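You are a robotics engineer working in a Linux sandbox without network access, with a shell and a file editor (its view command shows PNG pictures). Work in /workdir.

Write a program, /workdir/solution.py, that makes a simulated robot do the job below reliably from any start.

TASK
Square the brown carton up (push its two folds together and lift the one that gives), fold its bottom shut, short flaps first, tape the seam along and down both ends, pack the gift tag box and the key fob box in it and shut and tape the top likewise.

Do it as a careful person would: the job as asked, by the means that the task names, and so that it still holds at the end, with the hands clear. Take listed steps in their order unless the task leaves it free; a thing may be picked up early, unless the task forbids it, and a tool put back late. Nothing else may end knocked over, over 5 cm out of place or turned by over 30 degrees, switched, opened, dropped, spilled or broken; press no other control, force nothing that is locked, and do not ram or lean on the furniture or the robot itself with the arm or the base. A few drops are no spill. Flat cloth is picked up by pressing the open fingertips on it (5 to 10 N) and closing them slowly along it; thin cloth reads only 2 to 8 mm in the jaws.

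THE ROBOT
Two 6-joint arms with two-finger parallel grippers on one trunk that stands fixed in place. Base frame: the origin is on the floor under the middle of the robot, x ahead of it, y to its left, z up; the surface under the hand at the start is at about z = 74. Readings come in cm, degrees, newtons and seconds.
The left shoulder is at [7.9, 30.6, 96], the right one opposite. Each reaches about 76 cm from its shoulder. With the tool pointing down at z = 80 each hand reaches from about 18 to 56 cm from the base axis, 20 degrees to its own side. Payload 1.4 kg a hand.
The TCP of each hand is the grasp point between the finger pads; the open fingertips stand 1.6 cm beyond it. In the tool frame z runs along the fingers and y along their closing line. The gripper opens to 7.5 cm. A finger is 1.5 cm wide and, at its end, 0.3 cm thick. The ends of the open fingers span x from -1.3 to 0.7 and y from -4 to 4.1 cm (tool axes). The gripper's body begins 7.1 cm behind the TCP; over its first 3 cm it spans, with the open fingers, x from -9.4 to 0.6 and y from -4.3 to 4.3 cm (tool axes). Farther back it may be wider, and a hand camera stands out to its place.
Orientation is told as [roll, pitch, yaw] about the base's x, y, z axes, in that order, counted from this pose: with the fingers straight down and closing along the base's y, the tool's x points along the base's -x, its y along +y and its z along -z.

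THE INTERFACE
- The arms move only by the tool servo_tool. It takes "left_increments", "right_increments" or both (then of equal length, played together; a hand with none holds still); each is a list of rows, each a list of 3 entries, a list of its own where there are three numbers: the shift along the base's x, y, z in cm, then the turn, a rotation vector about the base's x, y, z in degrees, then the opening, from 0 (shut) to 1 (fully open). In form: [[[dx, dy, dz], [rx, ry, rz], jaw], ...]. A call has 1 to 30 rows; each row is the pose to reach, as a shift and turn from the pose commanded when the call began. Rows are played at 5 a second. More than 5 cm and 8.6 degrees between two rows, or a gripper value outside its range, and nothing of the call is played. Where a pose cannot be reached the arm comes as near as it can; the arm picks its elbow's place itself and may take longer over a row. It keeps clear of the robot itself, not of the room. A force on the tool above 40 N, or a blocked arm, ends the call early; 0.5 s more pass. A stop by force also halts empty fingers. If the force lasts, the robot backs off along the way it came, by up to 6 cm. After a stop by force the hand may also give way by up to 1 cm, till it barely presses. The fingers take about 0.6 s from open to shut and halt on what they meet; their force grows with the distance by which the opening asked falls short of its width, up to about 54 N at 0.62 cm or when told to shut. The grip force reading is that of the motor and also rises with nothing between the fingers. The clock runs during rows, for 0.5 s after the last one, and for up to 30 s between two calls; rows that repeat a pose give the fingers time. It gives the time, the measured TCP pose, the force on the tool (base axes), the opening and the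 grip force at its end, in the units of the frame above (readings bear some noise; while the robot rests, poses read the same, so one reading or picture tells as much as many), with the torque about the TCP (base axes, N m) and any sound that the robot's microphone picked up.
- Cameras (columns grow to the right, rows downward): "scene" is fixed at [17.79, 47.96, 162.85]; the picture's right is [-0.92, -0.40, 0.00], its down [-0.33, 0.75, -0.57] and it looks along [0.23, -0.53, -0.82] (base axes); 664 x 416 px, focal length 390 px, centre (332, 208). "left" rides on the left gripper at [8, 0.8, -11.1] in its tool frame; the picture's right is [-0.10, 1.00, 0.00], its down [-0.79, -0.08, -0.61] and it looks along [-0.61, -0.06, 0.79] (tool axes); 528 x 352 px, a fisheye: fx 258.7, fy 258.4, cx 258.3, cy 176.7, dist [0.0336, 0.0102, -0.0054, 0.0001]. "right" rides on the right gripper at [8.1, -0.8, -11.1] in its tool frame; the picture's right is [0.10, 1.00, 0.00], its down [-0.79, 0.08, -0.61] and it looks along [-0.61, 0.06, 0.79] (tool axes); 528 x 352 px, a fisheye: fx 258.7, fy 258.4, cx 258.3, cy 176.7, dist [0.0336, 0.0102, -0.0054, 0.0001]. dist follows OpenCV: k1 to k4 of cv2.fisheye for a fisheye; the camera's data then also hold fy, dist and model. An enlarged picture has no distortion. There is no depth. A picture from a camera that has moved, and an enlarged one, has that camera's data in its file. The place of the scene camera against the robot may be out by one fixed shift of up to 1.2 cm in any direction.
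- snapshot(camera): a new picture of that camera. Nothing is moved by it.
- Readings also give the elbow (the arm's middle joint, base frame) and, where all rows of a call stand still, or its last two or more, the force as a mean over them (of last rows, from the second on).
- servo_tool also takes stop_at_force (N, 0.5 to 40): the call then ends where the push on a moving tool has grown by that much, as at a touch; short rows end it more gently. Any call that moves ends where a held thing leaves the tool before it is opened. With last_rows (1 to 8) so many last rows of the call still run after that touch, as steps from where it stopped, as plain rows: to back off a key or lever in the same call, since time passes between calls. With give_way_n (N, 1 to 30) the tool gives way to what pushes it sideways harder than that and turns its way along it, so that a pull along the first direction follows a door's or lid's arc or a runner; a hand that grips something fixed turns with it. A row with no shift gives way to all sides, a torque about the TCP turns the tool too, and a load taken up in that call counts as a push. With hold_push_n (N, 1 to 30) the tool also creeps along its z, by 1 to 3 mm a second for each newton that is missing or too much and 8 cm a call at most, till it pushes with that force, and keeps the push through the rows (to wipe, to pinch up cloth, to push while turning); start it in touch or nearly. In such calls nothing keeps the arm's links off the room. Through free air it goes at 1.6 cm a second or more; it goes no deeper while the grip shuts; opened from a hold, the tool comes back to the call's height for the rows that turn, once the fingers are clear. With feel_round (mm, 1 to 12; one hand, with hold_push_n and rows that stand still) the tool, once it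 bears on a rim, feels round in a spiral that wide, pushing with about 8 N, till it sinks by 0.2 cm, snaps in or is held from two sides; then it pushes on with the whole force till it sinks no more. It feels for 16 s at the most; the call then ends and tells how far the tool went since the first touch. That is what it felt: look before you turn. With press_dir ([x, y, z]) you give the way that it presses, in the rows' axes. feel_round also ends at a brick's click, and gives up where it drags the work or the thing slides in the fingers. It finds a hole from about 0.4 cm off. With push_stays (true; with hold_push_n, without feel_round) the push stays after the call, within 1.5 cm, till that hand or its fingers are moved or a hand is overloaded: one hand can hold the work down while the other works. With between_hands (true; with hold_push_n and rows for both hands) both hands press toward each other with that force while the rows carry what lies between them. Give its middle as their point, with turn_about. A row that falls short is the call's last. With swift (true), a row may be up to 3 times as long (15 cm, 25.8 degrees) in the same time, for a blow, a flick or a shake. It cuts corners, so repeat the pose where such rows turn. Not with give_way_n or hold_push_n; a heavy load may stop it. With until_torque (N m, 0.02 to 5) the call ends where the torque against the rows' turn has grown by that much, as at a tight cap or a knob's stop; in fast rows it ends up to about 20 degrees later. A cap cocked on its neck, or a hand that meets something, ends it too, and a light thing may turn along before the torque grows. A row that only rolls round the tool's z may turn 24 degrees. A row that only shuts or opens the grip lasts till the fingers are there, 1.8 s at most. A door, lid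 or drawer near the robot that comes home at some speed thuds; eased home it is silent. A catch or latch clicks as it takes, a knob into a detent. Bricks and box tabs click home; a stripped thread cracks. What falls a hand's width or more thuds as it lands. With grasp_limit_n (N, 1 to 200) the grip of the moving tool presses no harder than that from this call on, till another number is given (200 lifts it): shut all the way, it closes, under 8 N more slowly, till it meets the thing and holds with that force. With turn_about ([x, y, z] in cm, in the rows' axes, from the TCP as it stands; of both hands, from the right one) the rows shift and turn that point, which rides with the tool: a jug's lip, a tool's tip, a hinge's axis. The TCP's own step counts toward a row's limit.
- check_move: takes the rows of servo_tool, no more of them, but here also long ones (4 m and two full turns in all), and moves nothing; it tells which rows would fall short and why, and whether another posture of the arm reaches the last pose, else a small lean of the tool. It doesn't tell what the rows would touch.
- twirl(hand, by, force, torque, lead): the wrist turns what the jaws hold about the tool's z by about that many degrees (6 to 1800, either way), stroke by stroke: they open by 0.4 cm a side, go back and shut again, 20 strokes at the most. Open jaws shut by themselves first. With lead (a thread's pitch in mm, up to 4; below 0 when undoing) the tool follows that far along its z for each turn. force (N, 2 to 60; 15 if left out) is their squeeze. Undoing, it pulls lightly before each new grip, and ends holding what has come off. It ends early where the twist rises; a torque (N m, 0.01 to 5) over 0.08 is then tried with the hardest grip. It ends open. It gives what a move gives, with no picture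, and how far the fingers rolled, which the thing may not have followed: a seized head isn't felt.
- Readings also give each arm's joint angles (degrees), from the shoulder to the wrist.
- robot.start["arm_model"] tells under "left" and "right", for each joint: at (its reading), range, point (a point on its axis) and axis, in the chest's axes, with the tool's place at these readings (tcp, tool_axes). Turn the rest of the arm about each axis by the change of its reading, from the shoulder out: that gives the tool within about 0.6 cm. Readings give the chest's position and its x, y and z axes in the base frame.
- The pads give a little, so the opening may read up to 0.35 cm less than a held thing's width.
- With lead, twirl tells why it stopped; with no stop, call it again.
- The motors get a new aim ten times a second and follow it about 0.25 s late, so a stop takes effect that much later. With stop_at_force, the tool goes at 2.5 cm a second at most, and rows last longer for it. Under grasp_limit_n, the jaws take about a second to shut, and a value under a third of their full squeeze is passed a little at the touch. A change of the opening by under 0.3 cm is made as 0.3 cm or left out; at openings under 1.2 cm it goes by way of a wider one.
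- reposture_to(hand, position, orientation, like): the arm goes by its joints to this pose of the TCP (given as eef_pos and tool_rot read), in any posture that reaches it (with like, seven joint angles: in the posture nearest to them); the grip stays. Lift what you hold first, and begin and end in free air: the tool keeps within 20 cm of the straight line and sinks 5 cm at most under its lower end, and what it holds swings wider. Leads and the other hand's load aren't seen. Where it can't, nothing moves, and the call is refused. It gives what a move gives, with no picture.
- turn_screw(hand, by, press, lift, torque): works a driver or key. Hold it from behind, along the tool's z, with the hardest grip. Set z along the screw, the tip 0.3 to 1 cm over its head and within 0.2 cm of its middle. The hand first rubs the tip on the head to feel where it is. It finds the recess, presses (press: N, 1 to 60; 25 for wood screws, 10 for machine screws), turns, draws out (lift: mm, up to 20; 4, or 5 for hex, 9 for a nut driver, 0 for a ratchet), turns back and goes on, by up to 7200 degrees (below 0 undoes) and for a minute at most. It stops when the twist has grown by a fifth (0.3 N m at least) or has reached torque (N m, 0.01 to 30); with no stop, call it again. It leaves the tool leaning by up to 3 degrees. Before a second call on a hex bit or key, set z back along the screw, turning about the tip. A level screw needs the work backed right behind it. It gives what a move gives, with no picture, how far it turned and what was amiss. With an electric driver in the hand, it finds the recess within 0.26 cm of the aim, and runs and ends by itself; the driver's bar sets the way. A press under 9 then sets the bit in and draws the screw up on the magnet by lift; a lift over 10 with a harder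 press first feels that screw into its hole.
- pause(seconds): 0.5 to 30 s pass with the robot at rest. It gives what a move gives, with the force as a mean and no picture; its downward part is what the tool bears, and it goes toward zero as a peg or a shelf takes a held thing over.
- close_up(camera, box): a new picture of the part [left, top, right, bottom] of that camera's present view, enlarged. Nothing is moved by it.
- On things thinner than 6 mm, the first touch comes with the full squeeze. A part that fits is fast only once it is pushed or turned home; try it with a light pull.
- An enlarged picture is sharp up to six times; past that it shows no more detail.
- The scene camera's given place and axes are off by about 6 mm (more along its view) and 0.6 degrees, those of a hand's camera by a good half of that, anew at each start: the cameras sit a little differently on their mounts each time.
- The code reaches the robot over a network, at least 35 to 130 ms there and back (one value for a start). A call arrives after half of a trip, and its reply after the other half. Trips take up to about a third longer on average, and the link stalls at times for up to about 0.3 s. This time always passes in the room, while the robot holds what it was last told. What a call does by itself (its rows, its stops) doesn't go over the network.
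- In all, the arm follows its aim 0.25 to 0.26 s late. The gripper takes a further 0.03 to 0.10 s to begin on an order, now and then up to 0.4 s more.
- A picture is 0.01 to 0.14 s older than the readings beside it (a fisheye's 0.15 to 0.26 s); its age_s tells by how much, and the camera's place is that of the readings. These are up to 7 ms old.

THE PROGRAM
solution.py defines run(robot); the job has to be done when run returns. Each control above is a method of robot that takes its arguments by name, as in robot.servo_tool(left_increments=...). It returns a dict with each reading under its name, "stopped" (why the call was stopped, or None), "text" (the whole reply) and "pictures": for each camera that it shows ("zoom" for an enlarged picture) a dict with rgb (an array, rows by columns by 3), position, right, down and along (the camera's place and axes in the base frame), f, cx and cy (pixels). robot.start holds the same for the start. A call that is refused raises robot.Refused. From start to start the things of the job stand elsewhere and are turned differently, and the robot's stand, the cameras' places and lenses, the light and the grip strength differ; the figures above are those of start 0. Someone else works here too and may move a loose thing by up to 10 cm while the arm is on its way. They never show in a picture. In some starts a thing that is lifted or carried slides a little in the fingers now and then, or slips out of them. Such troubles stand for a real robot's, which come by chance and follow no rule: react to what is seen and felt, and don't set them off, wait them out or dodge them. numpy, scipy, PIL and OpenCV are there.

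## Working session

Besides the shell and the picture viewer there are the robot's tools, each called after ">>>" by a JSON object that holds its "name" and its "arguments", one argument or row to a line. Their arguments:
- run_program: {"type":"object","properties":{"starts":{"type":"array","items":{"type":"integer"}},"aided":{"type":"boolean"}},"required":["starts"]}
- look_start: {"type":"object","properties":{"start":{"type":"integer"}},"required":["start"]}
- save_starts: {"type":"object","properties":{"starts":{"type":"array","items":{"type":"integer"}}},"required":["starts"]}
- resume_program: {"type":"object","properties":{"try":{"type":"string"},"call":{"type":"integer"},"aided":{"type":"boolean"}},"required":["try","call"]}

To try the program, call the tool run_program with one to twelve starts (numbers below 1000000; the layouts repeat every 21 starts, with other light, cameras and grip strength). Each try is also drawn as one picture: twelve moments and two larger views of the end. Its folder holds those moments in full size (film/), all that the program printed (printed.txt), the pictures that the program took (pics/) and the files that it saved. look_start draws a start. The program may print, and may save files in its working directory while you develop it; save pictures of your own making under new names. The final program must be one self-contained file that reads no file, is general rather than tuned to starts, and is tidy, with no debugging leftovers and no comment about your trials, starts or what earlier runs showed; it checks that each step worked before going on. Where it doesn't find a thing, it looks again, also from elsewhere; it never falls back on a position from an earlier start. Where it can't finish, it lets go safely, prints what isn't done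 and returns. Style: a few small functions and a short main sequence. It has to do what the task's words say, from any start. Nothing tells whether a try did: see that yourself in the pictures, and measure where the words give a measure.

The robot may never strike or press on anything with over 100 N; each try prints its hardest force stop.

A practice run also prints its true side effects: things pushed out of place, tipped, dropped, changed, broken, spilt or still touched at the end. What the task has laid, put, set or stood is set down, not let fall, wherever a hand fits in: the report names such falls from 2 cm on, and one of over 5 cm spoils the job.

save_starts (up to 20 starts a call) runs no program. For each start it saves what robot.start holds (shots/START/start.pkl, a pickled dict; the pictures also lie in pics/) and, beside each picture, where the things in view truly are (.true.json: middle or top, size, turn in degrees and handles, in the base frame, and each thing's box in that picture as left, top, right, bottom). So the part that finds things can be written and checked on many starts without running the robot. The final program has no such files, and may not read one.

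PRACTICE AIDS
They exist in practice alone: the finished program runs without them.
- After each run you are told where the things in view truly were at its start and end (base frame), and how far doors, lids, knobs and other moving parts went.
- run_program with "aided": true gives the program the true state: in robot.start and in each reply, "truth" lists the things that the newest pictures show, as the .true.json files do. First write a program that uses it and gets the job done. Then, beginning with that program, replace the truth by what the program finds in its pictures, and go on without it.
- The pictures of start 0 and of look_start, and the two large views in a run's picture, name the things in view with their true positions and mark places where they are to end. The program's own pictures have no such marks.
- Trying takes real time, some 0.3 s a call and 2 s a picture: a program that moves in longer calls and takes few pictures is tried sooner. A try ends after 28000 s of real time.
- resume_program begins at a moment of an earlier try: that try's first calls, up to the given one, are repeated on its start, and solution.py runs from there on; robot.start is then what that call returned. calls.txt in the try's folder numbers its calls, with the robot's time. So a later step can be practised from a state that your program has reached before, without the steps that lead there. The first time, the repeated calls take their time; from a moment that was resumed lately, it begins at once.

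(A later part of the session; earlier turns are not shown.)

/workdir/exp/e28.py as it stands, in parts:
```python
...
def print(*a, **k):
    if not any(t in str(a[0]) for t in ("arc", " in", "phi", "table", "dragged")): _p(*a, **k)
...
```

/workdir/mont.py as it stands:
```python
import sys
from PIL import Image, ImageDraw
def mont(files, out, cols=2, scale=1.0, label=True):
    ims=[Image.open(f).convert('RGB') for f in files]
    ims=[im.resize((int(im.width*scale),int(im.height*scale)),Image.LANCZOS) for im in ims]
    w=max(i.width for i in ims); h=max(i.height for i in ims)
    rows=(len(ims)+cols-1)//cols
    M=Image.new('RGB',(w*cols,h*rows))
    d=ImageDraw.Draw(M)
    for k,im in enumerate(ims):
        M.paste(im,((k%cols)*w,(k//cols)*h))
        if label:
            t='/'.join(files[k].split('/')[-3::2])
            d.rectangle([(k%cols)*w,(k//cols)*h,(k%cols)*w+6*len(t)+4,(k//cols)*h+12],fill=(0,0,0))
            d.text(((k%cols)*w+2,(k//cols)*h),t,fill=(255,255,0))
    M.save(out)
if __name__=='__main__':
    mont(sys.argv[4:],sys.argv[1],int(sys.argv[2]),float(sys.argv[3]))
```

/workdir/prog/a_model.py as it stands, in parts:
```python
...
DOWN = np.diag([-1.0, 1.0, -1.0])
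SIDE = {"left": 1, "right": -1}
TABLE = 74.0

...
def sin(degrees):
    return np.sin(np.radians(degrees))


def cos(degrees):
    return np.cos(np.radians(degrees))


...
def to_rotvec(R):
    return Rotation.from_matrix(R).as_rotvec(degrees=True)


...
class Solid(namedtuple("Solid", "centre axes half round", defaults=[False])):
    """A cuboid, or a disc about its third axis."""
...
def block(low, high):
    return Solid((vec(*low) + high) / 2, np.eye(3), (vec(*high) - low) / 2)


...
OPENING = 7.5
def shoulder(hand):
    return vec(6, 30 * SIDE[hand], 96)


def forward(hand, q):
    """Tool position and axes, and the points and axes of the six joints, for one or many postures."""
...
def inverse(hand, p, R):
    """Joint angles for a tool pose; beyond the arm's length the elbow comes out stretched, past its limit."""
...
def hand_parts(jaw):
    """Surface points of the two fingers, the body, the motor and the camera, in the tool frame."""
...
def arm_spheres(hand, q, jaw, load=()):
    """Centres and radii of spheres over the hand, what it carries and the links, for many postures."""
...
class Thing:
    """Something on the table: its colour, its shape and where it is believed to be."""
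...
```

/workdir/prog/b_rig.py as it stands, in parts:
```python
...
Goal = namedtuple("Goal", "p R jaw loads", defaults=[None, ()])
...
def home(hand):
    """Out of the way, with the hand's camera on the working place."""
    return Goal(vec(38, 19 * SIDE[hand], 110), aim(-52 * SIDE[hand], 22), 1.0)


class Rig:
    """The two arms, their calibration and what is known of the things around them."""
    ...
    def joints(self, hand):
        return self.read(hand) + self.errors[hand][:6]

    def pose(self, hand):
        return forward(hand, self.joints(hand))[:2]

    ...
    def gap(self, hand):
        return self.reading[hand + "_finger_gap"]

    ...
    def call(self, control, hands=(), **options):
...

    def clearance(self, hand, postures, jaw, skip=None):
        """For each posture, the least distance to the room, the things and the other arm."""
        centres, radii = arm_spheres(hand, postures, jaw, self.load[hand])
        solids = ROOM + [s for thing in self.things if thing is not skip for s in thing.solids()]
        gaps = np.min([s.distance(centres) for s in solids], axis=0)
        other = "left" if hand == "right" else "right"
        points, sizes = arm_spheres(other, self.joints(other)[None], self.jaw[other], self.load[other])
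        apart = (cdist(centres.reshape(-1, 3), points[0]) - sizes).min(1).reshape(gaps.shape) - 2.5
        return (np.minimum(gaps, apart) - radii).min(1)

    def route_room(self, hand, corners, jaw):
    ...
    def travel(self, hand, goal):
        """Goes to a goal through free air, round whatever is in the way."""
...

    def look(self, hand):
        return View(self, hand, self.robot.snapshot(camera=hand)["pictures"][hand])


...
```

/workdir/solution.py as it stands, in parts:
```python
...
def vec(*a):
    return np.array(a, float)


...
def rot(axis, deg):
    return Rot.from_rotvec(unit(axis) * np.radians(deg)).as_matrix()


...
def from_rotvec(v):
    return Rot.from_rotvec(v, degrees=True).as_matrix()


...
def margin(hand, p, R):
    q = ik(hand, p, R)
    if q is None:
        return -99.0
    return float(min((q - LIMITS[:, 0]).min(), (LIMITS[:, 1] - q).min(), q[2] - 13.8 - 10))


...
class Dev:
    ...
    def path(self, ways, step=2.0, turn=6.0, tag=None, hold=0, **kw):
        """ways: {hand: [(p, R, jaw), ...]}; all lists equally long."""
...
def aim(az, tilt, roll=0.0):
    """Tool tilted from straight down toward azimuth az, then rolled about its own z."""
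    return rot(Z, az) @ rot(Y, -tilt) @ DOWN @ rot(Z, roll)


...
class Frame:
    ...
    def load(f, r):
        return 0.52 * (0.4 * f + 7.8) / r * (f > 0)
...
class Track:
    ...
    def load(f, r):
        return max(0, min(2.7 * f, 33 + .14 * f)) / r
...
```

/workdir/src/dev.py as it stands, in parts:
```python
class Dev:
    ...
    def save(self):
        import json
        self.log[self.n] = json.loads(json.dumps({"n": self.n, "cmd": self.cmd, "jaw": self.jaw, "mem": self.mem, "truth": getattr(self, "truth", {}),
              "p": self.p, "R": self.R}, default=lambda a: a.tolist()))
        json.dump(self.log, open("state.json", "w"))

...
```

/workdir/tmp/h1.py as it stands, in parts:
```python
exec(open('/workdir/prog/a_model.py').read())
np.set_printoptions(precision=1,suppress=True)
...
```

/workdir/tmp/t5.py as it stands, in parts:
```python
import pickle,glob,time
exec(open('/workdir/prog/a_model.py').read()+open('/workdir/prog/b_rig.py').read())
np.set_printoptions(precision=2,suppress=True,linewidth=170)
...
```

```bash
cd /workdir && python3 - <<'E'
import re
s=open('prog/b_rig.py').read()
s=s.replace('return Goal(vec(38, 19 * SIDE[hand], 110), aim(-52 * SIDE[hand], 22), 1.0)','return Goal(vec(25, 22 * SIDE[hand], 111), aim(-45 * SIDE[hand], 40), 1.0)')
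s=s.replace('''    def look(self, hand):
        return View(self, hand, self.robot.snapshot(camera=hand)["pictures"][hand])
''','''    def look(self, *hands):
        self.call("pause", seconds=.5)
        return [View(self, hand, self.robot.snapshot(camera=hand)["pictures"][hand]) for hand in hands]
''')
open('prog/b_rig.py','w').write(s)
E
cat > prog/c_see.py <<'E'


# ---------------------------------------------------------------- seeing

LENS, PICTURE = np.array([[260, 0, 400], [0, 260, 260], [0, 0, 1.0]]), (800, 520)
CAMERA, SIGHT = vec(8, 0, -11.1), vec(-sin(16), 0, cos(16))  # in the tool frame; the sight line clears the fingers


def camera_axes(picture):
    return from_rotvec(to_rotvec(np.column_stack([picture[axis] for axis in ("right", "down", "along")])))


class View:
    """A hand camera's picture with the lens's bending taken out and the robot's own parts blanked."""

    def __init__(self, rig, hand, picture):
        self.rig, self.hand, self.q = rig, hand, rig.read(hand)


def viewpoints(rig, hand, target):
    """Free postures from which the hand's camera has the target above the fingers."""
    goals = []
    for azimuth, steep, distance, roll in product(range(-120, 121, 15), (10, 25, 40), (27, 35), (-30, 0, 30)):
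        R = aim(azimuth, steep - 16, roll)
        goals.append(Goal(target - R @ (SIGHT * distance + CAMERA), R, 1.0))
    postures = np.array([inverse(hand, goal.p, goal.R) for goal in goals])
    free = rig.clearance(hand, postures, 1.0) > 4.5
    return [(q, goal) for q, goal, ok in zip(postures, goals, free) if ok and margin(q) > 8]


def survey(rig, hand, target, count):
    """Pictures of a place from postures that differ as much as they can."""
    options, views = viewpoints(rig, hand, target), []
    taken = [rig.joints(hand)]
    for _ in range(min(count, len(options))):
        q, goal = max(options, key=lambda option: np.linalg.norm(option[0] - taken, axis=1).min())
        taken.append(q)
        rig.travel(hand, goal)
        views += rig.look(hand)
    return views
E
mkdir -p dev; cat > b.sh <<'E'
#!/bin/bash
# b.sh [hook.py ...] : solution.py = prog/*.py + hooks
cd /workdir; cat prog/*.py > solution.py
for f in "$@"; do cat "$f" >> solution.py; done
python3 -m pyflakes solution.py 2>/dev/null; python3 -c "compile(open('solution.py').read(),'s','exec')"
E
chmod +x b.sh
cat > dev/collect.py <<'E'

import pickle, time
def run(robot):
    rig = Rig(robot); shots = []; T = {}
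    def note(r):
        T.update({t["name"]: t for t in r.get("truth") or []})
    note(robot.start)
    snap = robot.snapshot
    class Wrap:
        start = robot.start
        def __getattr__(s, n): return getattr(robot, n)
        def snapshot(s, camera):
            r = snap(camera=camera); note(r)
            shots.append((camera, r["pictures"][camera], {k: v for k, v in rig.reading.items() if k not in ("pictures", "truth")}))
            return r
    rig.robot = Wrap()
    t0 = time.time()
    rig.things = [Thing("zone", None, lambda: [block((30, -70, 0), (70, 35, 8))], (0, 0, 0))]
    rig.look("left", "right")
    for h in SIDE: rig.travel(h, home(h))
    rig.look("left", "right")
    c = T["brown carton"]; m = vec(*c["centre"]) + rot(Z, c["yaw"]) @ X * 7.5
    for h in SIDE:
        survey(rig, h, m, 5)
        for n in ([n for n in T if "box" in n] if h == "left" else ["gun"]):
            p = vec(*T[n]["centre"]) if h == "left" else vec(50, -52, 76)
            o = viewpoints(rig, h, p)
            rig.travel(h, min(o, key=lambda o: np.abs(o[0] - rig.joints(h)).max())[1]); rig.look(h)
        rig.travel(h, home(h))
    print("time", rig.reading["t"], time.time() - t0)
    pickle.dump((robot.start, shots, T), open("data.pkl", "wb"))
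E
./b.sh dev/collect.py
cat > dev/mock.py <<'E'
"""Kinematic stand-in for the robot."""
import numpy as np, pickle, json, glob
def truth_of(s):
    T={}
    for f in glob.glob(f'/workdir/shots/{s}/pics/*.true.json'):
        for t in json.load(open(f))['things']: T[t['name']]=t
    return T
class Mock:
    class Refused(Exception): pass
    def __init__(s, G, start):
        s.G=G; s.start=pickle.load(open(f'/workdir/shots/{start}/start.pkl','rb')); s.T=truth_of(start); s.start['truth']=list(s.T.values())
        s.cmd={h:(np.array(s.start[h+'_eef_pos']),G['Rotation'].from_euler('xyz',s.start[h+'_tool_rot'],degrees=True).as_matrix()@G['DOWN']) for h in ('left','right')}
        s.t=0; s.n=0; s.pics=0; s.gap={'left':7.5,'right':7.5}; s.watch=None
    def read(s):
        r={'stopped':None,'text':'','t':s.t}
        for h,(p,R) in s.cmd.items():
            r.update({h+'_eef_pos':p,h+'_tool_rot':s.G['Rotation'].from_matrix(R@s.G['DOWN'].T).as_euler('xyz',degrees=True),h+'_force':[0]*3,h+'_finger_gap':s.gap[h],h+'_grip_force':0})
        return r
    def servo_tool(s,**k):
        G=s.G; s.n+=1; hands=[h for h in s.cmd if h+'_increments' in k]; base=dict(s.cmd)
        n=len(k[hands[0]+'_increments']); assert 1<=n<=30
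        for i in range(n):
            for h in hands:
                dp,w,j=k[h+'_increments'][i]; p,R=base[h][0]+dp,G['from_rotvec'](w)@base[h][1]
                assert np.linalg.norm(p-s.cmd[h][0])<=5 and np.linalg.norm(G['to_rotvec'](R@s.cmd[h][1].T))<=8.6 and 0<=j<=1,(h,i,p,s.cmd[h][0],G['to_rotvec'](R@s.cmd[h][1].T))
                s.cmd[h]=(p,R); s.gap[h]=7.5*j
                q=G['inverse'](h,p,R)
                if G['margin'](q)<0: print('  LIMIT call',s.n,h,q.round())
            if s.watch: s.watch(s)
        s.t+=n*.2+.5+.1
        return s.read()
    def pause(s,seconds): s.n+=1; s.t+=seconds+.1; return s.read()
    def snapshot(s,camera):
        s.n+=1; s.pics+=1; return {'pictures':{camera:s.start['pictures'][camera]}}
E
cat > tmp/r1.py <<'E'
import sys,runpy,os,time; sys.path.insert(0,'/workdir/dev'); from mock import *
os.chdir('/workdir/tmp'); G=runpy.run_path('/workdir/solution.py')
for s in range(20):
    if s==5: continue
    m=Mock(G,s)
    try: G['run'](m)
    except G['Failed'] as e: print(s,'FAILED',e)
E
time python3 tmp/r1.py
```

```text
Traceback (most recent call last):
  File "/workdir/tmp/r1.py", line 6, in <module>
    try: G['run'](m)
         ~~~~~~~~^^^
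  File "/workdir/solution.py", line 492, in run
    rig.travel(h, min(o, key=lambda o: np.abs(o[0] - rig.joints(h)).max())[1]); rig.look(h)
                  ~~~^^^^^^^^^^^^^^^^^^^^^^^^^^^^^^^^^^^^^^^^^^^^^^^^^^^^^
ValueError: min() iterable argument is empty

real	0m1.115s
user	0m0.970s
sys	0m0.245s
```

```bash
cd /workdir && cat > tmp/r2.py <<'E'
import sys,runpy,os,time; sys.path.insert(0,'/workdir/dev'); from mock import *
os.chdir('/workdir/tmp'); G=runpy.run_path('/workdir/solution.py'); globals().update(G)
np.set_printoptions(precision=0,suppress=True)
m=Mock(G,0); rig=Rig(m)
rig.things = [Thing("zone", None, lambda: [block((30, -70, 0), (70, 35, 8))], (0, 0, 0))]
for h in SIDE: rig.travel(h,home(h))
for h in SIDE:
  for t in [(43,-7),(50,-20),(54,-41),(63,-5),(65,11),(35,26),(55,-55),(45,-50)]:
    t0=time.time(); o=viewpoints(rig,h,vec(*t,75)); Q=np.array([q for q,g in o]); print(h,t,len(o),Q.min(0) if len(o) else '',Q.max(0) if len(o) else '',round(time.time()-t0,2))
E
sed -i 's/(10, 25, 40), (27, 35)/(10, 25, 40, 55), (27, 35, 45)/' prog/c_see.py; ./b.sh dev/collect.py; python3 tmp/r2.py; time python3 tmp/r1.py
```

```text
left (43, -7) 90 [-76. -23.  34.  15. -36. -97.] [-10.  59. 130.  79.  39. 108.] 0.49
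left (50, -20) 28 [-63.  10.  28.  23. -20. -57.] [-24.  63. 102.  72.  35.  91.] 0.25
left (54, -41) 0   0.24
left (63, -5) 33 [-53.  10.  25.  23. -34. -88.] [-11.  64. 101.  71.  33.  83.] 0.24
left (65, 11) 60 [-43.  -1.  28.  18. -36. -92.] [ 10.  57. 113.  75.  36.  95.] 0.24
left (35, 26) 219 [ -59.  -42.   89.   32.  -39. -109.] [ 43.  27. 147.  80.  39. 110.] 0.24
left (55, -55) 0   0.24
left (45, -50) 0   0.24
right (43, -7) 182 [ -13.  -45.   56.   19.  -39. -108.] [ 77.  49. 144.  80.  39. 109.] 0.34
right (50, -20) 174 [ -30.  -41.   49.   18.  -39. -108.] [ 56.  52. 141.  80.  39. 108.] 0.25
right (54, -41) 131 [ -51.  -30.   38.   15.  -39. -109.] [ 26.  57. 134.  79.  39. 107.] 0.25
right (63, -5) 60 [ -2.   1.  26.  19. -37. -96.] [ 50.  59. 111.  78.  37. 100.] 0.24
right (65, 11) 28 [ 18.  21.  29.  30. -25. -65.] [55. 63. 87. 68. 31. 78.] 0.25
right (35, 26) 21 [ 35.   2.  53.  19. -36. -94.] [ 65.  49. 110.  68.   3.  32.] 0.25
right (55, -55) 89 [ -60.  -16.   37.   15.  -38. -108.] [  6.  59. 126.  77.  38. 109.] 0.25
right (45, -50) 184 [ -72.  -44.   53.   19.  -39. -108.] [ 17.  50. 143.  80.  39. 110.] 0.24
time 57.200000000000024 1.7131516933441162
time 60.000000000000014 1.7222816944122314
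time 59.000000000000014 1.6874909400939941
time 59.200000000000024 1.6443119049072266
time 55.20000000000001 1.4890577793121338
time 59.40000000000002 1.690539836883545
time 60.8 1.6751415729522705
time 44.40000000000001 1.5937590599060059
time 58.600000000000016 1.6839044094085693
time 58.60000000000002 1.4633724689483643
time 54.80000000000002 1.590557336807251
time 58.600000000000016 1.6146128177642822
time 54.40000000000001 1.6652452945709229
time 57.40000000000001 1.4774982929229736
time 50.40000000000002 1.5209987163543701
time 58.20000000000001 1.7533612251281738
time 55.80000000000001 1.5166010856628418
time 54.80000000000002 1.4728267192840576
time 54.80000000000001 1.584505319595337
real	0m31.211s
user	0m27.315s
sys	0m3.991s
```

```bash
cd /workdir && sed -i 's/survey(rig, h, m, 5)/survey(rig, h, np.maximum(m, vec(0, -24, 0)) if h == "left" else m, 5)/' dev/collect.py && ./b.sh dev/collect.py
```

```text
(no output)
```

>>> {"name": "run_program", "arguments": {
  "starts": [8,10,16,20],
  "aided": true
}}

```text
start 8: the program ran to its end; ended at 70 s after 52 calls; force stops 0; side effects: none; picture: runs/085_start8/film.png
truly, at the start (base frame, cm): brown carton middle [55.9, -33.8, 74.2], turned -107.0 degrees; gift tag box middle [62.0, -7.2, 77.7], turned -52.0 degrees; brown carton inside top [51.6, -32.5, 81.8], turned -107.0 degrees; key fob box middle [50.9, 6.1, 77.0], turned 172.0 degrees; brown carton front bottom flap middle [47.4, -31.2, 74.2], turned to 0.0 degrees (shut 90.0, open 0.0); brown carton left bottom flap middle [48.8, -27.9, 74.8], turned to 0.0 degrees (shut 90.0, open 0.0); brown carton back bottom flap middle [43.0, -45.5, 75.1], turned to 0.0 degrees (shut 90.0, open 0.0); brown carton right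 bottom flap middle [42.3, -49.0, 74.4], turned to -0.0 degrees (shut 90.0, open 0.0); brown carton left wall middle [56.9, -30.5, 74.8], turned to 2.0 degrees (shut 90.0, open 0.0); brown carton back wall middle [51.4, -48.1, 75.1], turned to 178.0 degrees (shut 90.0, open 0.0); brown carton left top flap middle [65.0, -33.0, 74.8], turned to 0.0 degrees (shut 90.0, open 0.0); brown carton front top flap middle [64.4, -36.4, 74.2], turned to 0.0 degrees (shut 90.0, open 0.0); brown carton back top flap middle [59.9, -50.8, 75.1], turned to 0.0 degrees (shut 90.0, open 0.0)
truly, at the end (base frame, cm): brown carton middle [55.9, -33.8, 74.2], turned -107.0 degrees; gift tag box middle [62.0, -7.2, 77.7], turned -52.0 degrees; brown carton inside top [51.6, -32.5, 81.8], turned -107.0 degrees; key fob box middle [50.9, 6.1, 77.0], turned 172.0 degrees; brown carton left bottom flap middle [48.8, -27.9, 74.8], turned to 0.0 degrees (shut 90.0, open 0.0); brown carton front bottom flap middle [47.4, -31.2, 74.2], turned to 0.0 degrees (shut 90.0, open 0.0)
truly, parts that move: brown carton front bottom flap turns from 90 (shut) to 0 (open) degrees: 0 at the start, 0 to 0 on the way, 0 at the end; brown carton left bottom flap turns from 90 (shut) to 0 (open) degrees: 0 at the start, 0 to 0 on the way, 0 at the end; brown carton back bottom flap turns from 90 (shut) to 0 (open) degrees: 0 at the start, 0 to 0 on the way, 0 at the end; brown carton right bottom flap turns from 90 (shut) to 0 (open) degrees: -0 at the start, -0 to -0 on the way, -0 at the end; brown carton left wall turns from 90 (shut) to 0 (open) degrees: 2 at the start, 2 to 2 on the way, 2 at the end; brown carton back wall turns from 90 (shut) to 0 (open) degrees: 178 at the start, 178 to 178 on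 the way, 178 at the end; brown carton left top flap turns from 90 (shut) to 0 (open) degrees: 0 at the start, 0 to 0 on the way, 0 at the end; brown carton front top flap turns from 90 (shut) to 0 (open) degrees: 0 at the start, 0 to 0 on the way, 0 at the end
time 70.2 99.96233010292053

start 10: the program ran to its end; ended at 71 s after 51 calls; force stops 0; side effects: none; picture: runs/085_start10/film.png
truly, at the start (base frame, cm): brown carton middle [45.4, -6.0, 74.2], turned -45.0 degrees; gift tag box middle [55.5, 14.9, 77.7], turned -72.0 degrees; brown carton inside top [42.3, -9.1, 81.8], turned -45.0 degrees; key fob box middle [39.4, 26.7, 77.0], turned 91.0 degrees; brown carton left bottom flap middle [36.9, -9.5, 74.8], turned to 0.0 degrees (shut 90.0, open 0.0); brown carton front bottom flap middle [39.1, -12.2, 74.2], turned to 0.0 degrees (shut 90.0, open 0.0); brown carton left wall middle [43.0, -3.5, 74.8], turned to 2.0 degrees (shut 90.0, open 0.0); brown carton back bottom flap middle [49.7, -22.9, 75.1], turned to 0.0 degrees (shut 90.0, open 0.0); brown carton left top flap middle [49.0, 2.5, 74.8], turned to 0.0 degrees (shut 90.0, open 0.0); brown carton front top flap middle [51.8, 0.3, 74.2], turned to 0.0 degrees (shut 90.0, open 0.0); brown carton back wall middle [56.0, -16.6, 75.1], turned to 178.0 degrees (shut 90.0, open 0.0); brown carton back top flap middle [62.3, -10.4, 75.1], turned to 0.0 degrees (shut 90.0, open 0.0)
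truly, at the end (base frame, cm): brown carton middle [45.4, -6.0, 74.2], turned -45.0 degrees; gift tag box middle [55.5, 14.9, 77.7], turned -72.0 degrees; brown carton inside top [42.3, -9.1, 81.8], turned -45.0 degrees; key fob box middle [39.4, 26.7, 77.0], turned 91.0 degrees; brown carton left bottom flap middle [36.9, -9.5, 74.8], turned to 0.0 degrees (shut 90.0, open 0.0); brown carton front bottom flap middle [39.1, -12.2, 74.2], turned to 0.0 degrees (shut 90.0, open 0.0); brown carton back bottom flap middle [49.7, -22.9, 75.1], turned to 0.0 degrees (shut 90.0, open 0.0); brown carton left wall middle [43.0, -3.5, 74.8], turned to 2.0 degrees (shut 90.0, open 0.0)
truly, parts that move: brown carton left bottom flap turns from 90 (shut) to 0 (open) degrees: 0 at the start, 0 to 0 on the way, 0 at the end; brown carton front bottom flap turns from 90 (shut) to 0 (open) degrees: 0 at the start, 0 to 0 on the way, 0 at the end; brown carton left wall turns from 90 (shut) to 0 (open) degrees: 2 at the start, 2 to 2 on the way, 2 at the end; brown carton back bottom flap turns from 90 (shut) to 0 (open) degrees: 0 at the start, 0 to 0 on the way, 0 at the end; brown carton left top flap turns from 90 (shut) to 0 (open) degrees: 0 at the start, 0 to 0 on the way, 0 at the end; brown carton front top flap turns from 90 (shut) to 0 (open) degrees: 0 at the start, 0 to 0 on the way, 0 at the end; brown carton back wall turns from 90 (shut) to 0 (open) degrees: 178 at the start, 178 to 178 on the way, 178 at the end; brown carton back top flap turns from 90 (shut) to 0 (open) degrees: 0 at the start, 0 to 0 on the way, 0 at the end
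time 70.7 101.47473740577698

start 16: the program crashed; ended at 61 s after 40 calls; force stops 0; side effects: none; picture: runs/085_start16/film.png
truly, at the start (base frame, cm): brown carton middle [39.5, -4.8, 74.2], turned -89.0 degrees; gift tag box middle [51.8, 11.9, 77.7], turned -81.0 degrees; brown carton inside top [35.0, -4.8, 81.8], turned -89.0 degrees; key fob box middle [34.3, 26.5, 77.0], turned -155.0 degrees; blue tape gun middle [43.1, -43.8, 76.9], turned 17.0 degrees; brown carton right bottom flap middle [31.2, -23.4, 74.4], turned to -0.0 degrees (shut 90.0, open 0.0); brown carton back bottom flap middle [30.7, -19.9, 75.1], turned to 0.0 degrees (shut 90.0, open 0.0); brown carton back wall middle [39.6, -19.8, 75.1], turned to 178.0 degrees (shut 90.0, open 0.0); brown carton back top flap middle [48.5, -19.7, 75.1], turned to 0.0 degrees (shut 90.0, open 0.0)
truly, at the end (base frame, cm): brown carton middle [39.5, -4.8, 74.2], turned -89.0 degrees; gift tag box middle [51.8, 11.9, 77.7], turned -81.0 degrees; brown carton inside top [35.0, -4.8, 81.8], turned -89.0 degrees; key fob box middle [34.3, 26.5, 77.0], turned -155.0 degrees; brown carton back bottom flap middle [30.7, -19.9, 75.1], turned to 0.0 degrees (shut 90.0, open 0.0); brown carton back wall middle [39.6, -19.8, 75.1], turned to 178.0 degrees (shut 90.0, open 0.0); brown carton front bottom flap middle [30.6, -4.9, 74.2], turned to 0.0 degrees (shut 90.0, open 0.0); brown carton left bottom flap middle [31.0, -1.4, 74.8], turned to 0.0 degrees (shut 90.0, open 0.0); brown carton left wall middle [39.4, -1.3, 74.8], turned to 2.0 degrees (shut 90.0, open 0.0); brown carton back top flap middle [48.5, -19.7, 75.1], turned to 0.0 degrees (shut 90.0, open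 0.0); blue tape gun middle [43.1, -43.8, 76.9], turned 17.0 degrees; brown carton front top flap middle [48.4, -4.7, 74.2], turned to 0.0 degrees (shut 90.0, open 0.0); brown carton left top flap middle [47.9, -1.2, 74.8], turned to 0.0 degrees (shut 90.0, open 0.0)
truly, parts that move: brown carton right bottom flap turns from 90 (shut) to 0 (open) degrees: -0 at the start, -0 to -0 on the way, -0 at the end; brown carton back bottom flap turns from 90 (shut) to 0 (open) degrees: 0 at the start, 0 to 0 on the way, 0 at the end; brown carton back wall turns from 90 (shut) to 0 (open) degrees: 178 at the start, 178 to 178 on the way, 178 at the end; brown carton back top flap turns from 90 (shut) to 0 (open) degrees: 0 at the start, 0 to 0 on the way, 0 at the end; brown carton left bottom flap turns from 90 (shut) to 0 (open) degrees: 0 at the start, 0 to 0 on the way, 0 at the end; brown carton front bottom flap turns from 90 (shut) to 0 (open) degrees: 0 at the start, 0 to 0 on the way, 0 at the end; brown carton left wall turns from 90 (shut) to 0 (open) degrees: 2 at the start, 2 to 2 on the way, 2 at the end; brown carton front top flap turns from 90 (shut) to 0 (open) degrees: 0 at the start, 0 to 0 on the way, 0 at the end
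Traceback (most recent call last):
  File "solution.py", line 488, in run
    survey(rig, h, np.maximum(m, vec(0, -24, 0)) if h == "left" else m, 5)
    ~~~~~~^^^^^^^^^^^^^^^^^^^^^^^^^^^^^^^^^^^^^^^^^^^^^^^^^^^^^^^^^^^^^^^^
  File "solution.py", line 462, in survey
    rig.travel(hand, goal)
    ~~~~~~~~~~^^^^^^^^^^^^
  File "solution.py", line 407, in travel
    self.play({hand: [(q, jaw) for q in spaced(hand, postures)]}, step=4.8, turn=8.4)
    ~~~~~~~~~^^^^^^^^^^^^^^^^^^^^^^^^^^^^^^^^^^^^^^^^^^^^^^^^^^^^^^^^^^^^^^^^^^^^^^^^
  File "solution.py", line 335, in play
    self.call("servo_tool", orders, **options)
    ~~~~~~~~~^^^^^^^^^^^^^^^^^^^^^^^^^^^^^^^^^
  File "solution.py", line 345, in call
    raise Failed(trouble)
<run_path>.Failed: right hand out of reach, approached as far as the arm can: row 13 (row 13: the arm would meet the robot's body; short by 0.8 cm and 6.0 degrees)

start 20: the program ran to its end; ended at 71 s after 51 calls; force stops 0; side effects: none; picture: runs/085_start20/film.png
truly, at the start (base frame, cm): brown carton middle [47.4, -5.2, 74.2], turned -65.0 degrees; gift tag box middle [63.5, 12.3, 77.7], turned -172.0 degrees; brown carton inside top [43.4, -7.1, 81.8], turned -65.0 degrees; key fob box middle [55.4, 24.8, 77.0], turned 1.0 degrees; brown carton left bottom flap middle [38.3, -5.6, 74.8], turned to 0.0 degrees (shut 90.0, open 0.0); brown carton front bottom flap middle [39.4, -8.9, 74.2], turned to 0.0 degrees (shut 90.0, open 0.0); brown carton back bottom flap middle [45.6, -22.6, 75.1], turned to 0.0 degrees (shut 90.0, open 0.0); brown carton left wall middle [46.0, -2.0, 74.8], turned to 2.0 degrees (shut 90.0, open 0.0); brown carton back wall middle [53.7, -18.9, 75.1], turned to 178.0 degrees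 (shut 90.0, open 0.0); brown carton left top flap middle [53.7, 1.5, 74.8], turned to 0.0 degrees (shut 90.0, open 0.0); brown carton front top flap middle [55.5, -1.6, 74.2], turned to 0.0 degrees (shut 90.0, open 0.0); brown carton back top flap middle [61.7, -15.2, 75.1], turned to 0.0 degrees (shut 90.0, open 0.0)
truly, at the end (base frame, cm): brown carton middle [47.4, -5.2, 74.2], turned -65.0 degrees; gift tag box middle [63.5, 12.3, 77.7], turned -172.0 degrees; brown carton inside top [43.4, -7.1, 81.8], turned -65.0 degrees; key fob box middle [55.4, 24.8, 77.0], turned 1.0 degrees; brown carton back bottom flap middle [45.6, -22.6, 75.1], turned to 0.0 degrees (shut 90.0, open 0.0); brown carton front bottom flap middle [39.4, -8.9, 74.2], turned to 0.0 degrees (shut 90.0, open 0.0); brown carton left bottom flap middle [38.3, -5.6, 74.8], turned to 0.0 degrees (shut 90.0, open 0.0); brown carton right bottom flap middle [47.4, -25.6, 74.4], turned to -0.0 degrees (shut 90.0, open 0.0)
truly, parts that move: brown carton left bottom flap turns from 90 (shut) to 0 (open) degrees: 0 at the start, 0 to 0 on the way, 0 at the end; brown carton front bottom flap turns from 90 (shut) to 0 (open) degrees: 0 at the start, 0 to 0 on the way, 0 at the end; brown carton back bottom flap turns from 90 (shut) to 0 (open) degrees: 0 at the start, 0 to 0 on the way, 0 at the end; brown carton left wall turns from 90 (shut) to 0 (open) degrees: 2 at the start, 2 to 2 on the way, 2 at the end; brown carton back wall turns from 90 (shut) to 0 (open) degrees: 178 at the start, 178 to 178 on the way, 178 at the end; brown carton left top flap turns from 90 (shut) to 0 (open) degrees: 0 at the start, 0 to 0 on the way, 0 at the end; brown carton front top flap turns from 90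 (shut) to 0 (open) degrees: 0 at the start, 0 to 0 on the way, 0 at the end; brown carton back top flap turns from 90 (shut) to 0 (open) degrees: 0 at the start, 0 to 0 on the way, 0 at the end
time 71.2 102.60188055038452
```

```bash
cd /workdir; ls runs | tail -4
```

```text
085_start10
085_start16
085_start20
085_start8
```

```bash
cd /workdir && ls runs/085_start16 runs/085_start8; tail -3 runs/085_start16/calls.txt | cut -c1-600; python3 mont.py tmp/m.png 4 .75 $(ls runs/085_start8/pics/*.png | tail -16); cat > tmp/r3.py <<'E'
import sys,runpy,os,time; sys.path.insert(0,'/workdir/dev'); from mock import *
os.chdir('/workdir/tmp'); G=runpy.run_path('/workdir/solution.py'); globals().update(G)
np.set_printoptions(precision=0,suppress=True)
m=Mock(G,16)
def w(m):
    q=inverse('right',*m.cmd['right']); c,r=arm_spheres('right',q[None],1); g=np.array([s.distance(c)[0]-r for s in ROOM[1:3]])
    if g.min()<7: print(m.n,q,m.cmd['right'][0],g.min(1).round(1),c[0][g.argmin(1)])
m.watch=w
G['run'](m)
E
python3 tmp/r3.py | tail -30
```

```text
runs/085_start16:
calls.txt
film
film.png
pics
printed.txt
solution.py

runs/085_start8:
calls.txt
data.pkl
film
film.png
pics
printed.txt
solution.py
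38 57.5 s pause
39 57.6 s snapshot
40 60.9 s servo_tool
40 [ 57. -30. 130.  60.  20. -16.] [ 21. -19.  98.] [ 7. 17.] [[ 19. -18.  95.]
 [ 11. -14. 116.]]
40 [ 60. -34. 132.  61.  23.  -8.] [ 20. -19.  98.] [ 6. 16.] [[ 18. -18.  95.]
 [ 10. -14. 116.]]
40 [ 63. -39. 135.  61.  25.  -0.] [ 19. -20.  98.] [ 6. 16.] [[ 17. -18.  94.]
 [  9. -15. 115.]]
40 [ 65. -43. 138.  61.  28.   8.] [ 18. -20.  97.] [ 5. 16.] [[ 16. -18.  94.]
 [  8. -16. 115.]]
40 [ 68. -47. 140.  61.  30.  16.] [ 18. -20.  97.] [ 5. 17.] [[ 16. -18.  94.]
 [  7. -17. 115.]]
43 [ 58. -47. 140.  62.  23.   4.] [ 18. -22.  96.] [ 4. 18.] [[ 16. -19.  93.]
 [  9. -18. 115.]]
43 [ 47. -46. 139.  62.  14. -10.] [ 19. -23.  96.] [ 4. 20.] [[ 16. -21.  93.]
 [ 11. -19. 115.]]
43 [ 33. -44. 139.  62.   4. -26.] [ 20. -25.  95.] [ 4. 22.] [[ 17. -23.  93.]
 [ 17. -14. 102.]]
43 [ 18. -43. 138.  62.  -7. -44.] [ 21. -26.  95.] [ 5. 23.] [[ 18. -25.  93.]
 [ 17. -16. 103.]]
43 [  4. -42. 138.  63. -18. -61.] [ 22. -28.  96.] [ 6. 24.] [[ 19. -26.  93.]
 [ -1. -30. 117.]]
43 [ -8. -41. 138.  63. -27. -75.] [ 24. -29.  96.] [ 7. 21.] [[ 20. -27.  93.]
 [ -9. -28. 116.]]
time 58.20000000000001 1.8552815914154053
```

View /workdir/tmp/m.png

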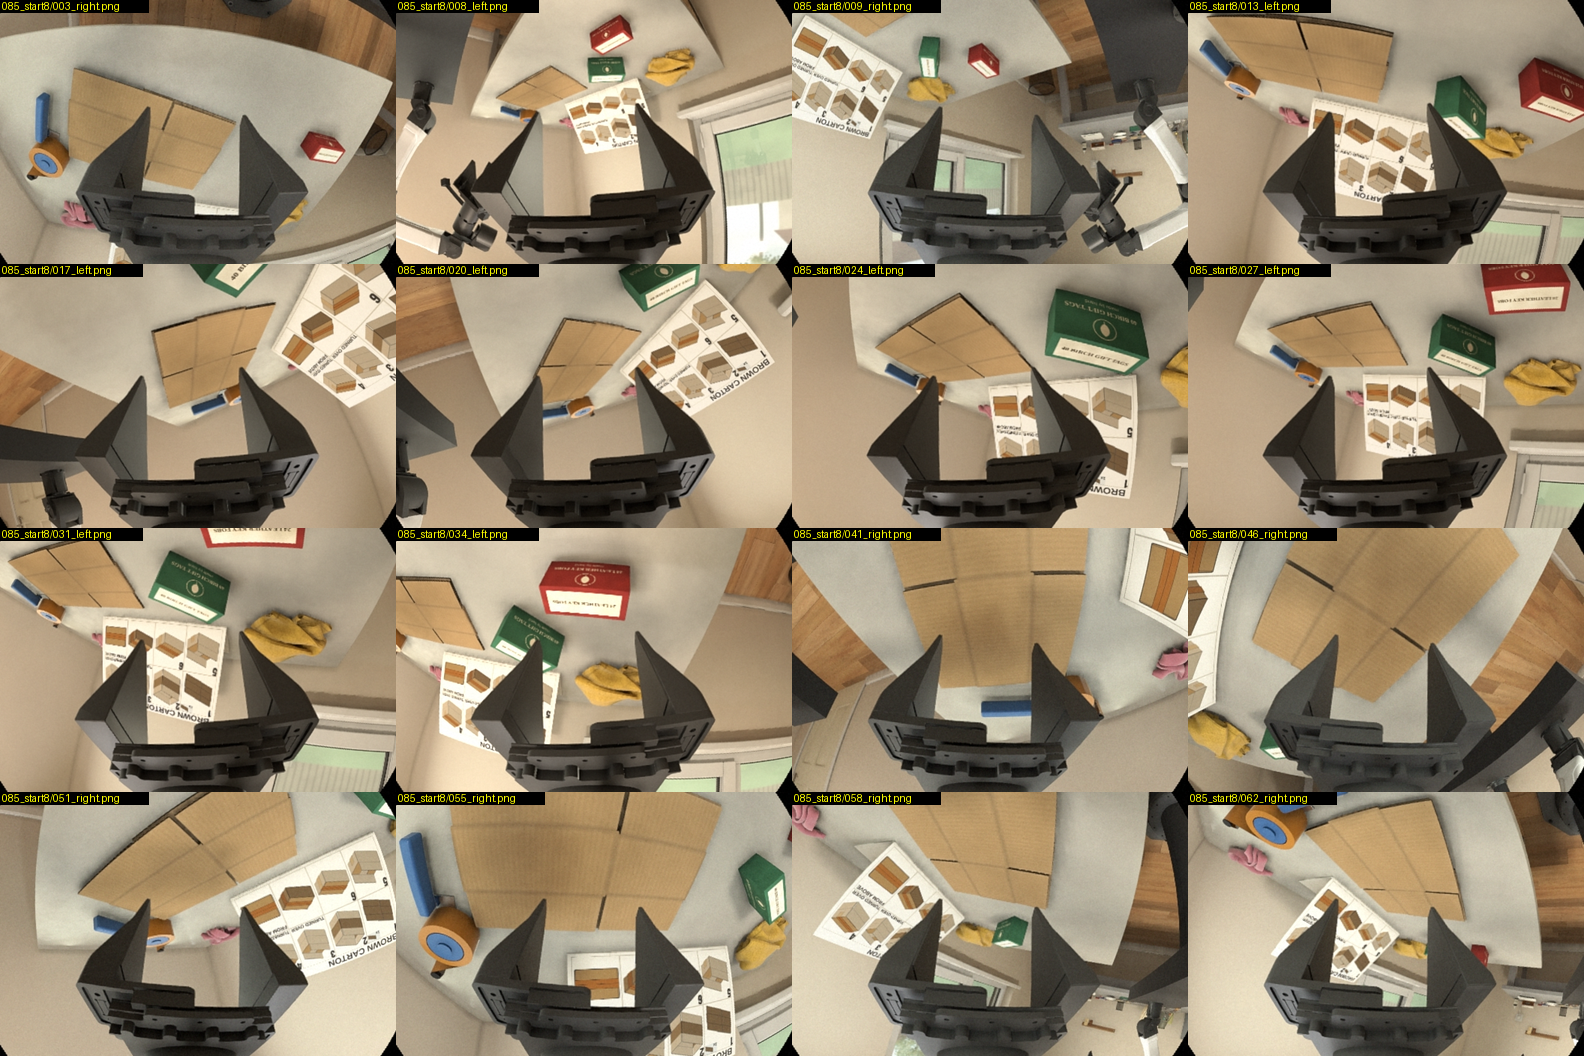

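```bash
cd /workdir && cat > tmp/r4.py <<'E'
import sys,runpy,os,time; sys.path.insert(0,'/workdir/dev'); from mock import *
os.chdir('/workdir/tmp'); G=runpy.run_path('/workdir/solution.py'); globals().update(G)
np.set_printoptions(precision=1,suppress=True)
for q in ([63,-39,135,61,25,0],[65,-43,138,61,28,8],[68,-47,140,61,30,16]):
    c,r=arm_spheres('right',np.array([q],float),1); d=np.linalg.norm(c[0]-shoulder('right'),axis=1)[r==0]; print(d.min(),c[0][d.argmin()])
E
python3 tmp/r4.py
cat > dev/collect2.py <<'E'
E
python3 - <<'E'
s=open('/workdir/prog/b_rig.py').read()
s=s.replace('''        return (np.minimum(gaps, apart) - radii).min(1)
''','''        own = np.where(radii, np.inf, np.linalg.norm(centres - shoulder(hand), axis=-1) - 10)
        return (np.min([gaps, apart, own], axis=0) - radii).min(1)
''')
s=s.replace('to the room, the things and the other arm.','to the room, the things, the other arm and the shoulder.')
open('/workdir/prog/b_rig.py','w').write(s)
E
./b.sh dev/collect.py
```

```text
6.382913184287381 [  7.7 -28.3 101.9]
4.802184383216772 [  6.1 -28.  100.4]
4.341273074902197 [  4.8 -27.2  99.1]
```

```bash
cd /workdir && sed -i 's/axis=-1) - 10)/axis=-1) - 5.5)/' prog/b_rig.py && cat > prog/c_see.py <<'E'


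# ---------------------------------------------------------------- seeing

LENS, PICTURE = np.array([[260, 0, 400], [0, 260, 260], [0, 0, 1.0]]), (800, 520)
CAMERA, SIGHT = vec(8, 0, -11.1), vec(-sin(16), 0, cos(16))  # in the tool frame; the sight line clears the fingers


def camera_axes(picture):
    return from_rotvec(to_rotvec(np.column_stack([picture[axis] for axis in ("right", "down", "along")])))


def sample(image, pixels, order=1):
    return map_coordinates(image, [pixels[..., 1], pixels[..., 0]], order=order)


def cover(outlines):
    mask = np.zeros(PICTURE[::-1], np.uint8)
    for pixels in outlines:
        cv2.fillConvexPoly(mask, cv2.convexHull(np.int32(pixels * 8)), 1, shift=3)
    return mask


class View:
    """A hand camera's picture with the lens's bending taken out and the robot's own parts blanked."""

    def __init__(self, rig, hand, picture):
        self.rig, self.hand, self.q = rig, hand, rig.read(hand)
        lens = np.array([[picture["f"], 0, picture["cx"] - .5], [0, picture["fy"], picture["cy"] - .5], [0, 0, 1]])
        maps = cv2.fisheye.initUndistortRectifyMap(lens, vec(*picture["dist"]), np.eye(3), LENS, PICTURE, cv2.CV_32F)
        rgb = cv2.remap(cv2.GaussianBlur(np.float32(picture["rgb"]), (0, 0), .6), *maps, cv2.INTER_LINEAR)
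        p, R = rig.pose(hand)
        parts = [p + part @ R.T for part in hand_parts(rig.gap(hand) / OPENING)[:3]]
        centres, radii = rig.spheres(OTHER[hand])
        parts += [centre + Solid.CUBE * (radius + 1.5) for centre, radius in zip(centres, radii)]
        blank = cover(self.project(part) for part in parts if self.local(part)[:, 2].min() > 1) | (rgb.max(2) < 4)
        self.free = 1 - cv2.dilate(blank, np.ones((11, 11)))
        plain = rgb[(self.free > 0) & (rgb.max(2) < 250) & (rgb.max(2) > 60)]
        for spread in (.45, .2):
            white = np.median(plain, axis=0) if spread < .4 else np.ones(3)
            plain = plain[np.ptp(np.log(plain / white + 1e-3), axis=1) < spread]
        self.rgb = rgb * (np.mean(plain) / np.mean(plain, axis=0))

    def local(self, points, errors=None):
        errors = self.rig.errors[self.hand] if errors is None else errors
        p, R, _, _ = forward(self.hand, self.q + errors[:6])
        place, axes = self.rig.mounts[self.hand]
        return (points - p - R @ (place + errors[6:9])) @ (R @ from_rotvec(errors[9:]) @ axes)

    def project(self, points, errors=None):
        seen = self.local(points, errors) @ LENS.T
        return seen[..., :2] / np.maximum(seen[..., 2:], 1)


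def viewpoints(rig, hand, target):
    """Free postures from which the hand's camera has the target above the fingers."""
    goals = []
    for azimuth, steep, distance, roll in product(range(-120, 121, 15), (10, 25, 40, 55), (27, 35, 45), (-30, 0, 30)):
        R = aim(azimuth, steep - 16, roll)
        goals.append(Goal(target - R @ (SIGHT * distance + CAMERA), R, 1.0))
    postures = np.array([inverse(hand, goal.p, goal.R) for goal in goals])
    free = rig.clearance(hand, postures, 1.0) > 4.5
    return [(q, goal) for q, goal, ok in zip(postures, goals, free) if ok and margin(q) > 8]


def survey(rig, hand, target, count):
    """Pictures of a place from postures that differ as much as they can."""
    options, views = viewpoints(rig, hand, target), []
    taken = [rig.joints(hand)]
    for _ in range(min(count, len(options))):
        q, goal = max(options, key=lambda option: np.linalg.norm(option[0] - taken, axis=1).min())
        taken.append(q)
        rig.travel(hand, goal)
        views += rig.look(hand)
    return views
E
python3 - <<'E'
s=open('/workdir/prog/b_rig.py').read()
s=s.replace('''        other = "left" if hand == "right" else "right"
        points, sizes = arm_spheres(other, self.joints(other)[None], self.jaw[other], self.load[other])
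        apart = (cdist(centres.reshape(-1, 3), points[0]) - sizes)''','''        points, sizes = self.spheres(OTHER[hand])
        apart = (cdist(centres.reshape(-1, 3), points) - sizes)''')
s=s.replace('''    def clearance(self''','''    def spheres(self, hand):
        centres, radii = arm_spheres(hand, self.joints(hand)[None], self.jaw[hand], self.load[hand])
        return centres[0], radii

    def clearance(self''')
open('/workdir/prog/b_rig.py','w').write(s)
s=open('/workdir/prog/a_model.py').read()
s=s.replace('SIDE = {"left": 1, "right": -1}\n','SIDE, OTHER = {"left": 1, "right": -1}, {"left": "right", "right": "left"}\n')
open('/workdir/prog/a_model.py','w').write(s)
E
cat > dev/lib.py <<'E'
import sys,runpy,os,time,pickle,glob,json; sys.path.insert(0,'/workdir/dev'); from mock import *
os.chdir('/workdir/tmp')
exec(compile(''.join(open(f).read() for f in sorted(glob.glob('/workdir/prog/*.py'))),'prog','exec'))
from PIL import Image
np.set_printoptions(precision=2,suppress=True,linewidth=170)
class Still:
    def __init__(s,start): s.start=start
def views_of(start,shots):
    rig=Rig(Still(start)); V=[]
    for h,pic,r in shots:
        rig.reading=r; V.append(View(rig,h,pic))
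    return rig,V
def start_views(s):
    st=pickle.load(open(f'/workdir/shots/{s}/start.pkl','rb'))
    return (*views_of(st,[(h,st['pictures'][h],st) for h in SIDE]),truth_of(s))
def run_views(run):
    st,shots,T=pickle.load(open(f'/workdir/runs/{run}/data.pkl','rb'))[:3]
    return (*views_of(st,shots),T)
def sheet(ims,cols=4,scale=.5,out='/workdir/tmp/m.png'):
    ims=[cv2.resize(np.uint8(np.clip(i,0,255)),None,fx=scale,fy=scale,interpolation=cv2.INTER_AREA if scale<1 else cv2.INTER_CUBIC) for i in ims]
    ims+=[ims[0]*0]*(-len(ims)%cols)
    Image.fromarray(np.vstack([np.hstack(ims[i:i+cols]) for i in range(0,len(ims),cols)])).save(out)
E
cat > tmp/v1.py <<'E'
exec(open('/workdir/dev/lib.py').read())
ims=[]
for run in ('085_start8','085_start10','085_start20'):
    rig,V,T=run_views(run)
    for v in (V[1],V[2],V[5],V[11]): ims.append(v.rgb*(v.free[...,None]*.7+.3)+(1-v.free[...,None])*vec(60,0,60))
for s in (1,3):
    rig,V,T=start_views(s)
    for v in V: ims.append(v.rgb*(v.free[...,None]*.7+.3)+(1-v.free[...,None])*vec(60,0,60))
sheet(ims)
E
time python3 tmp/v1.py
```

```text
real	0m13.724s
user	0m11.069s
sys	0m0.516s
```

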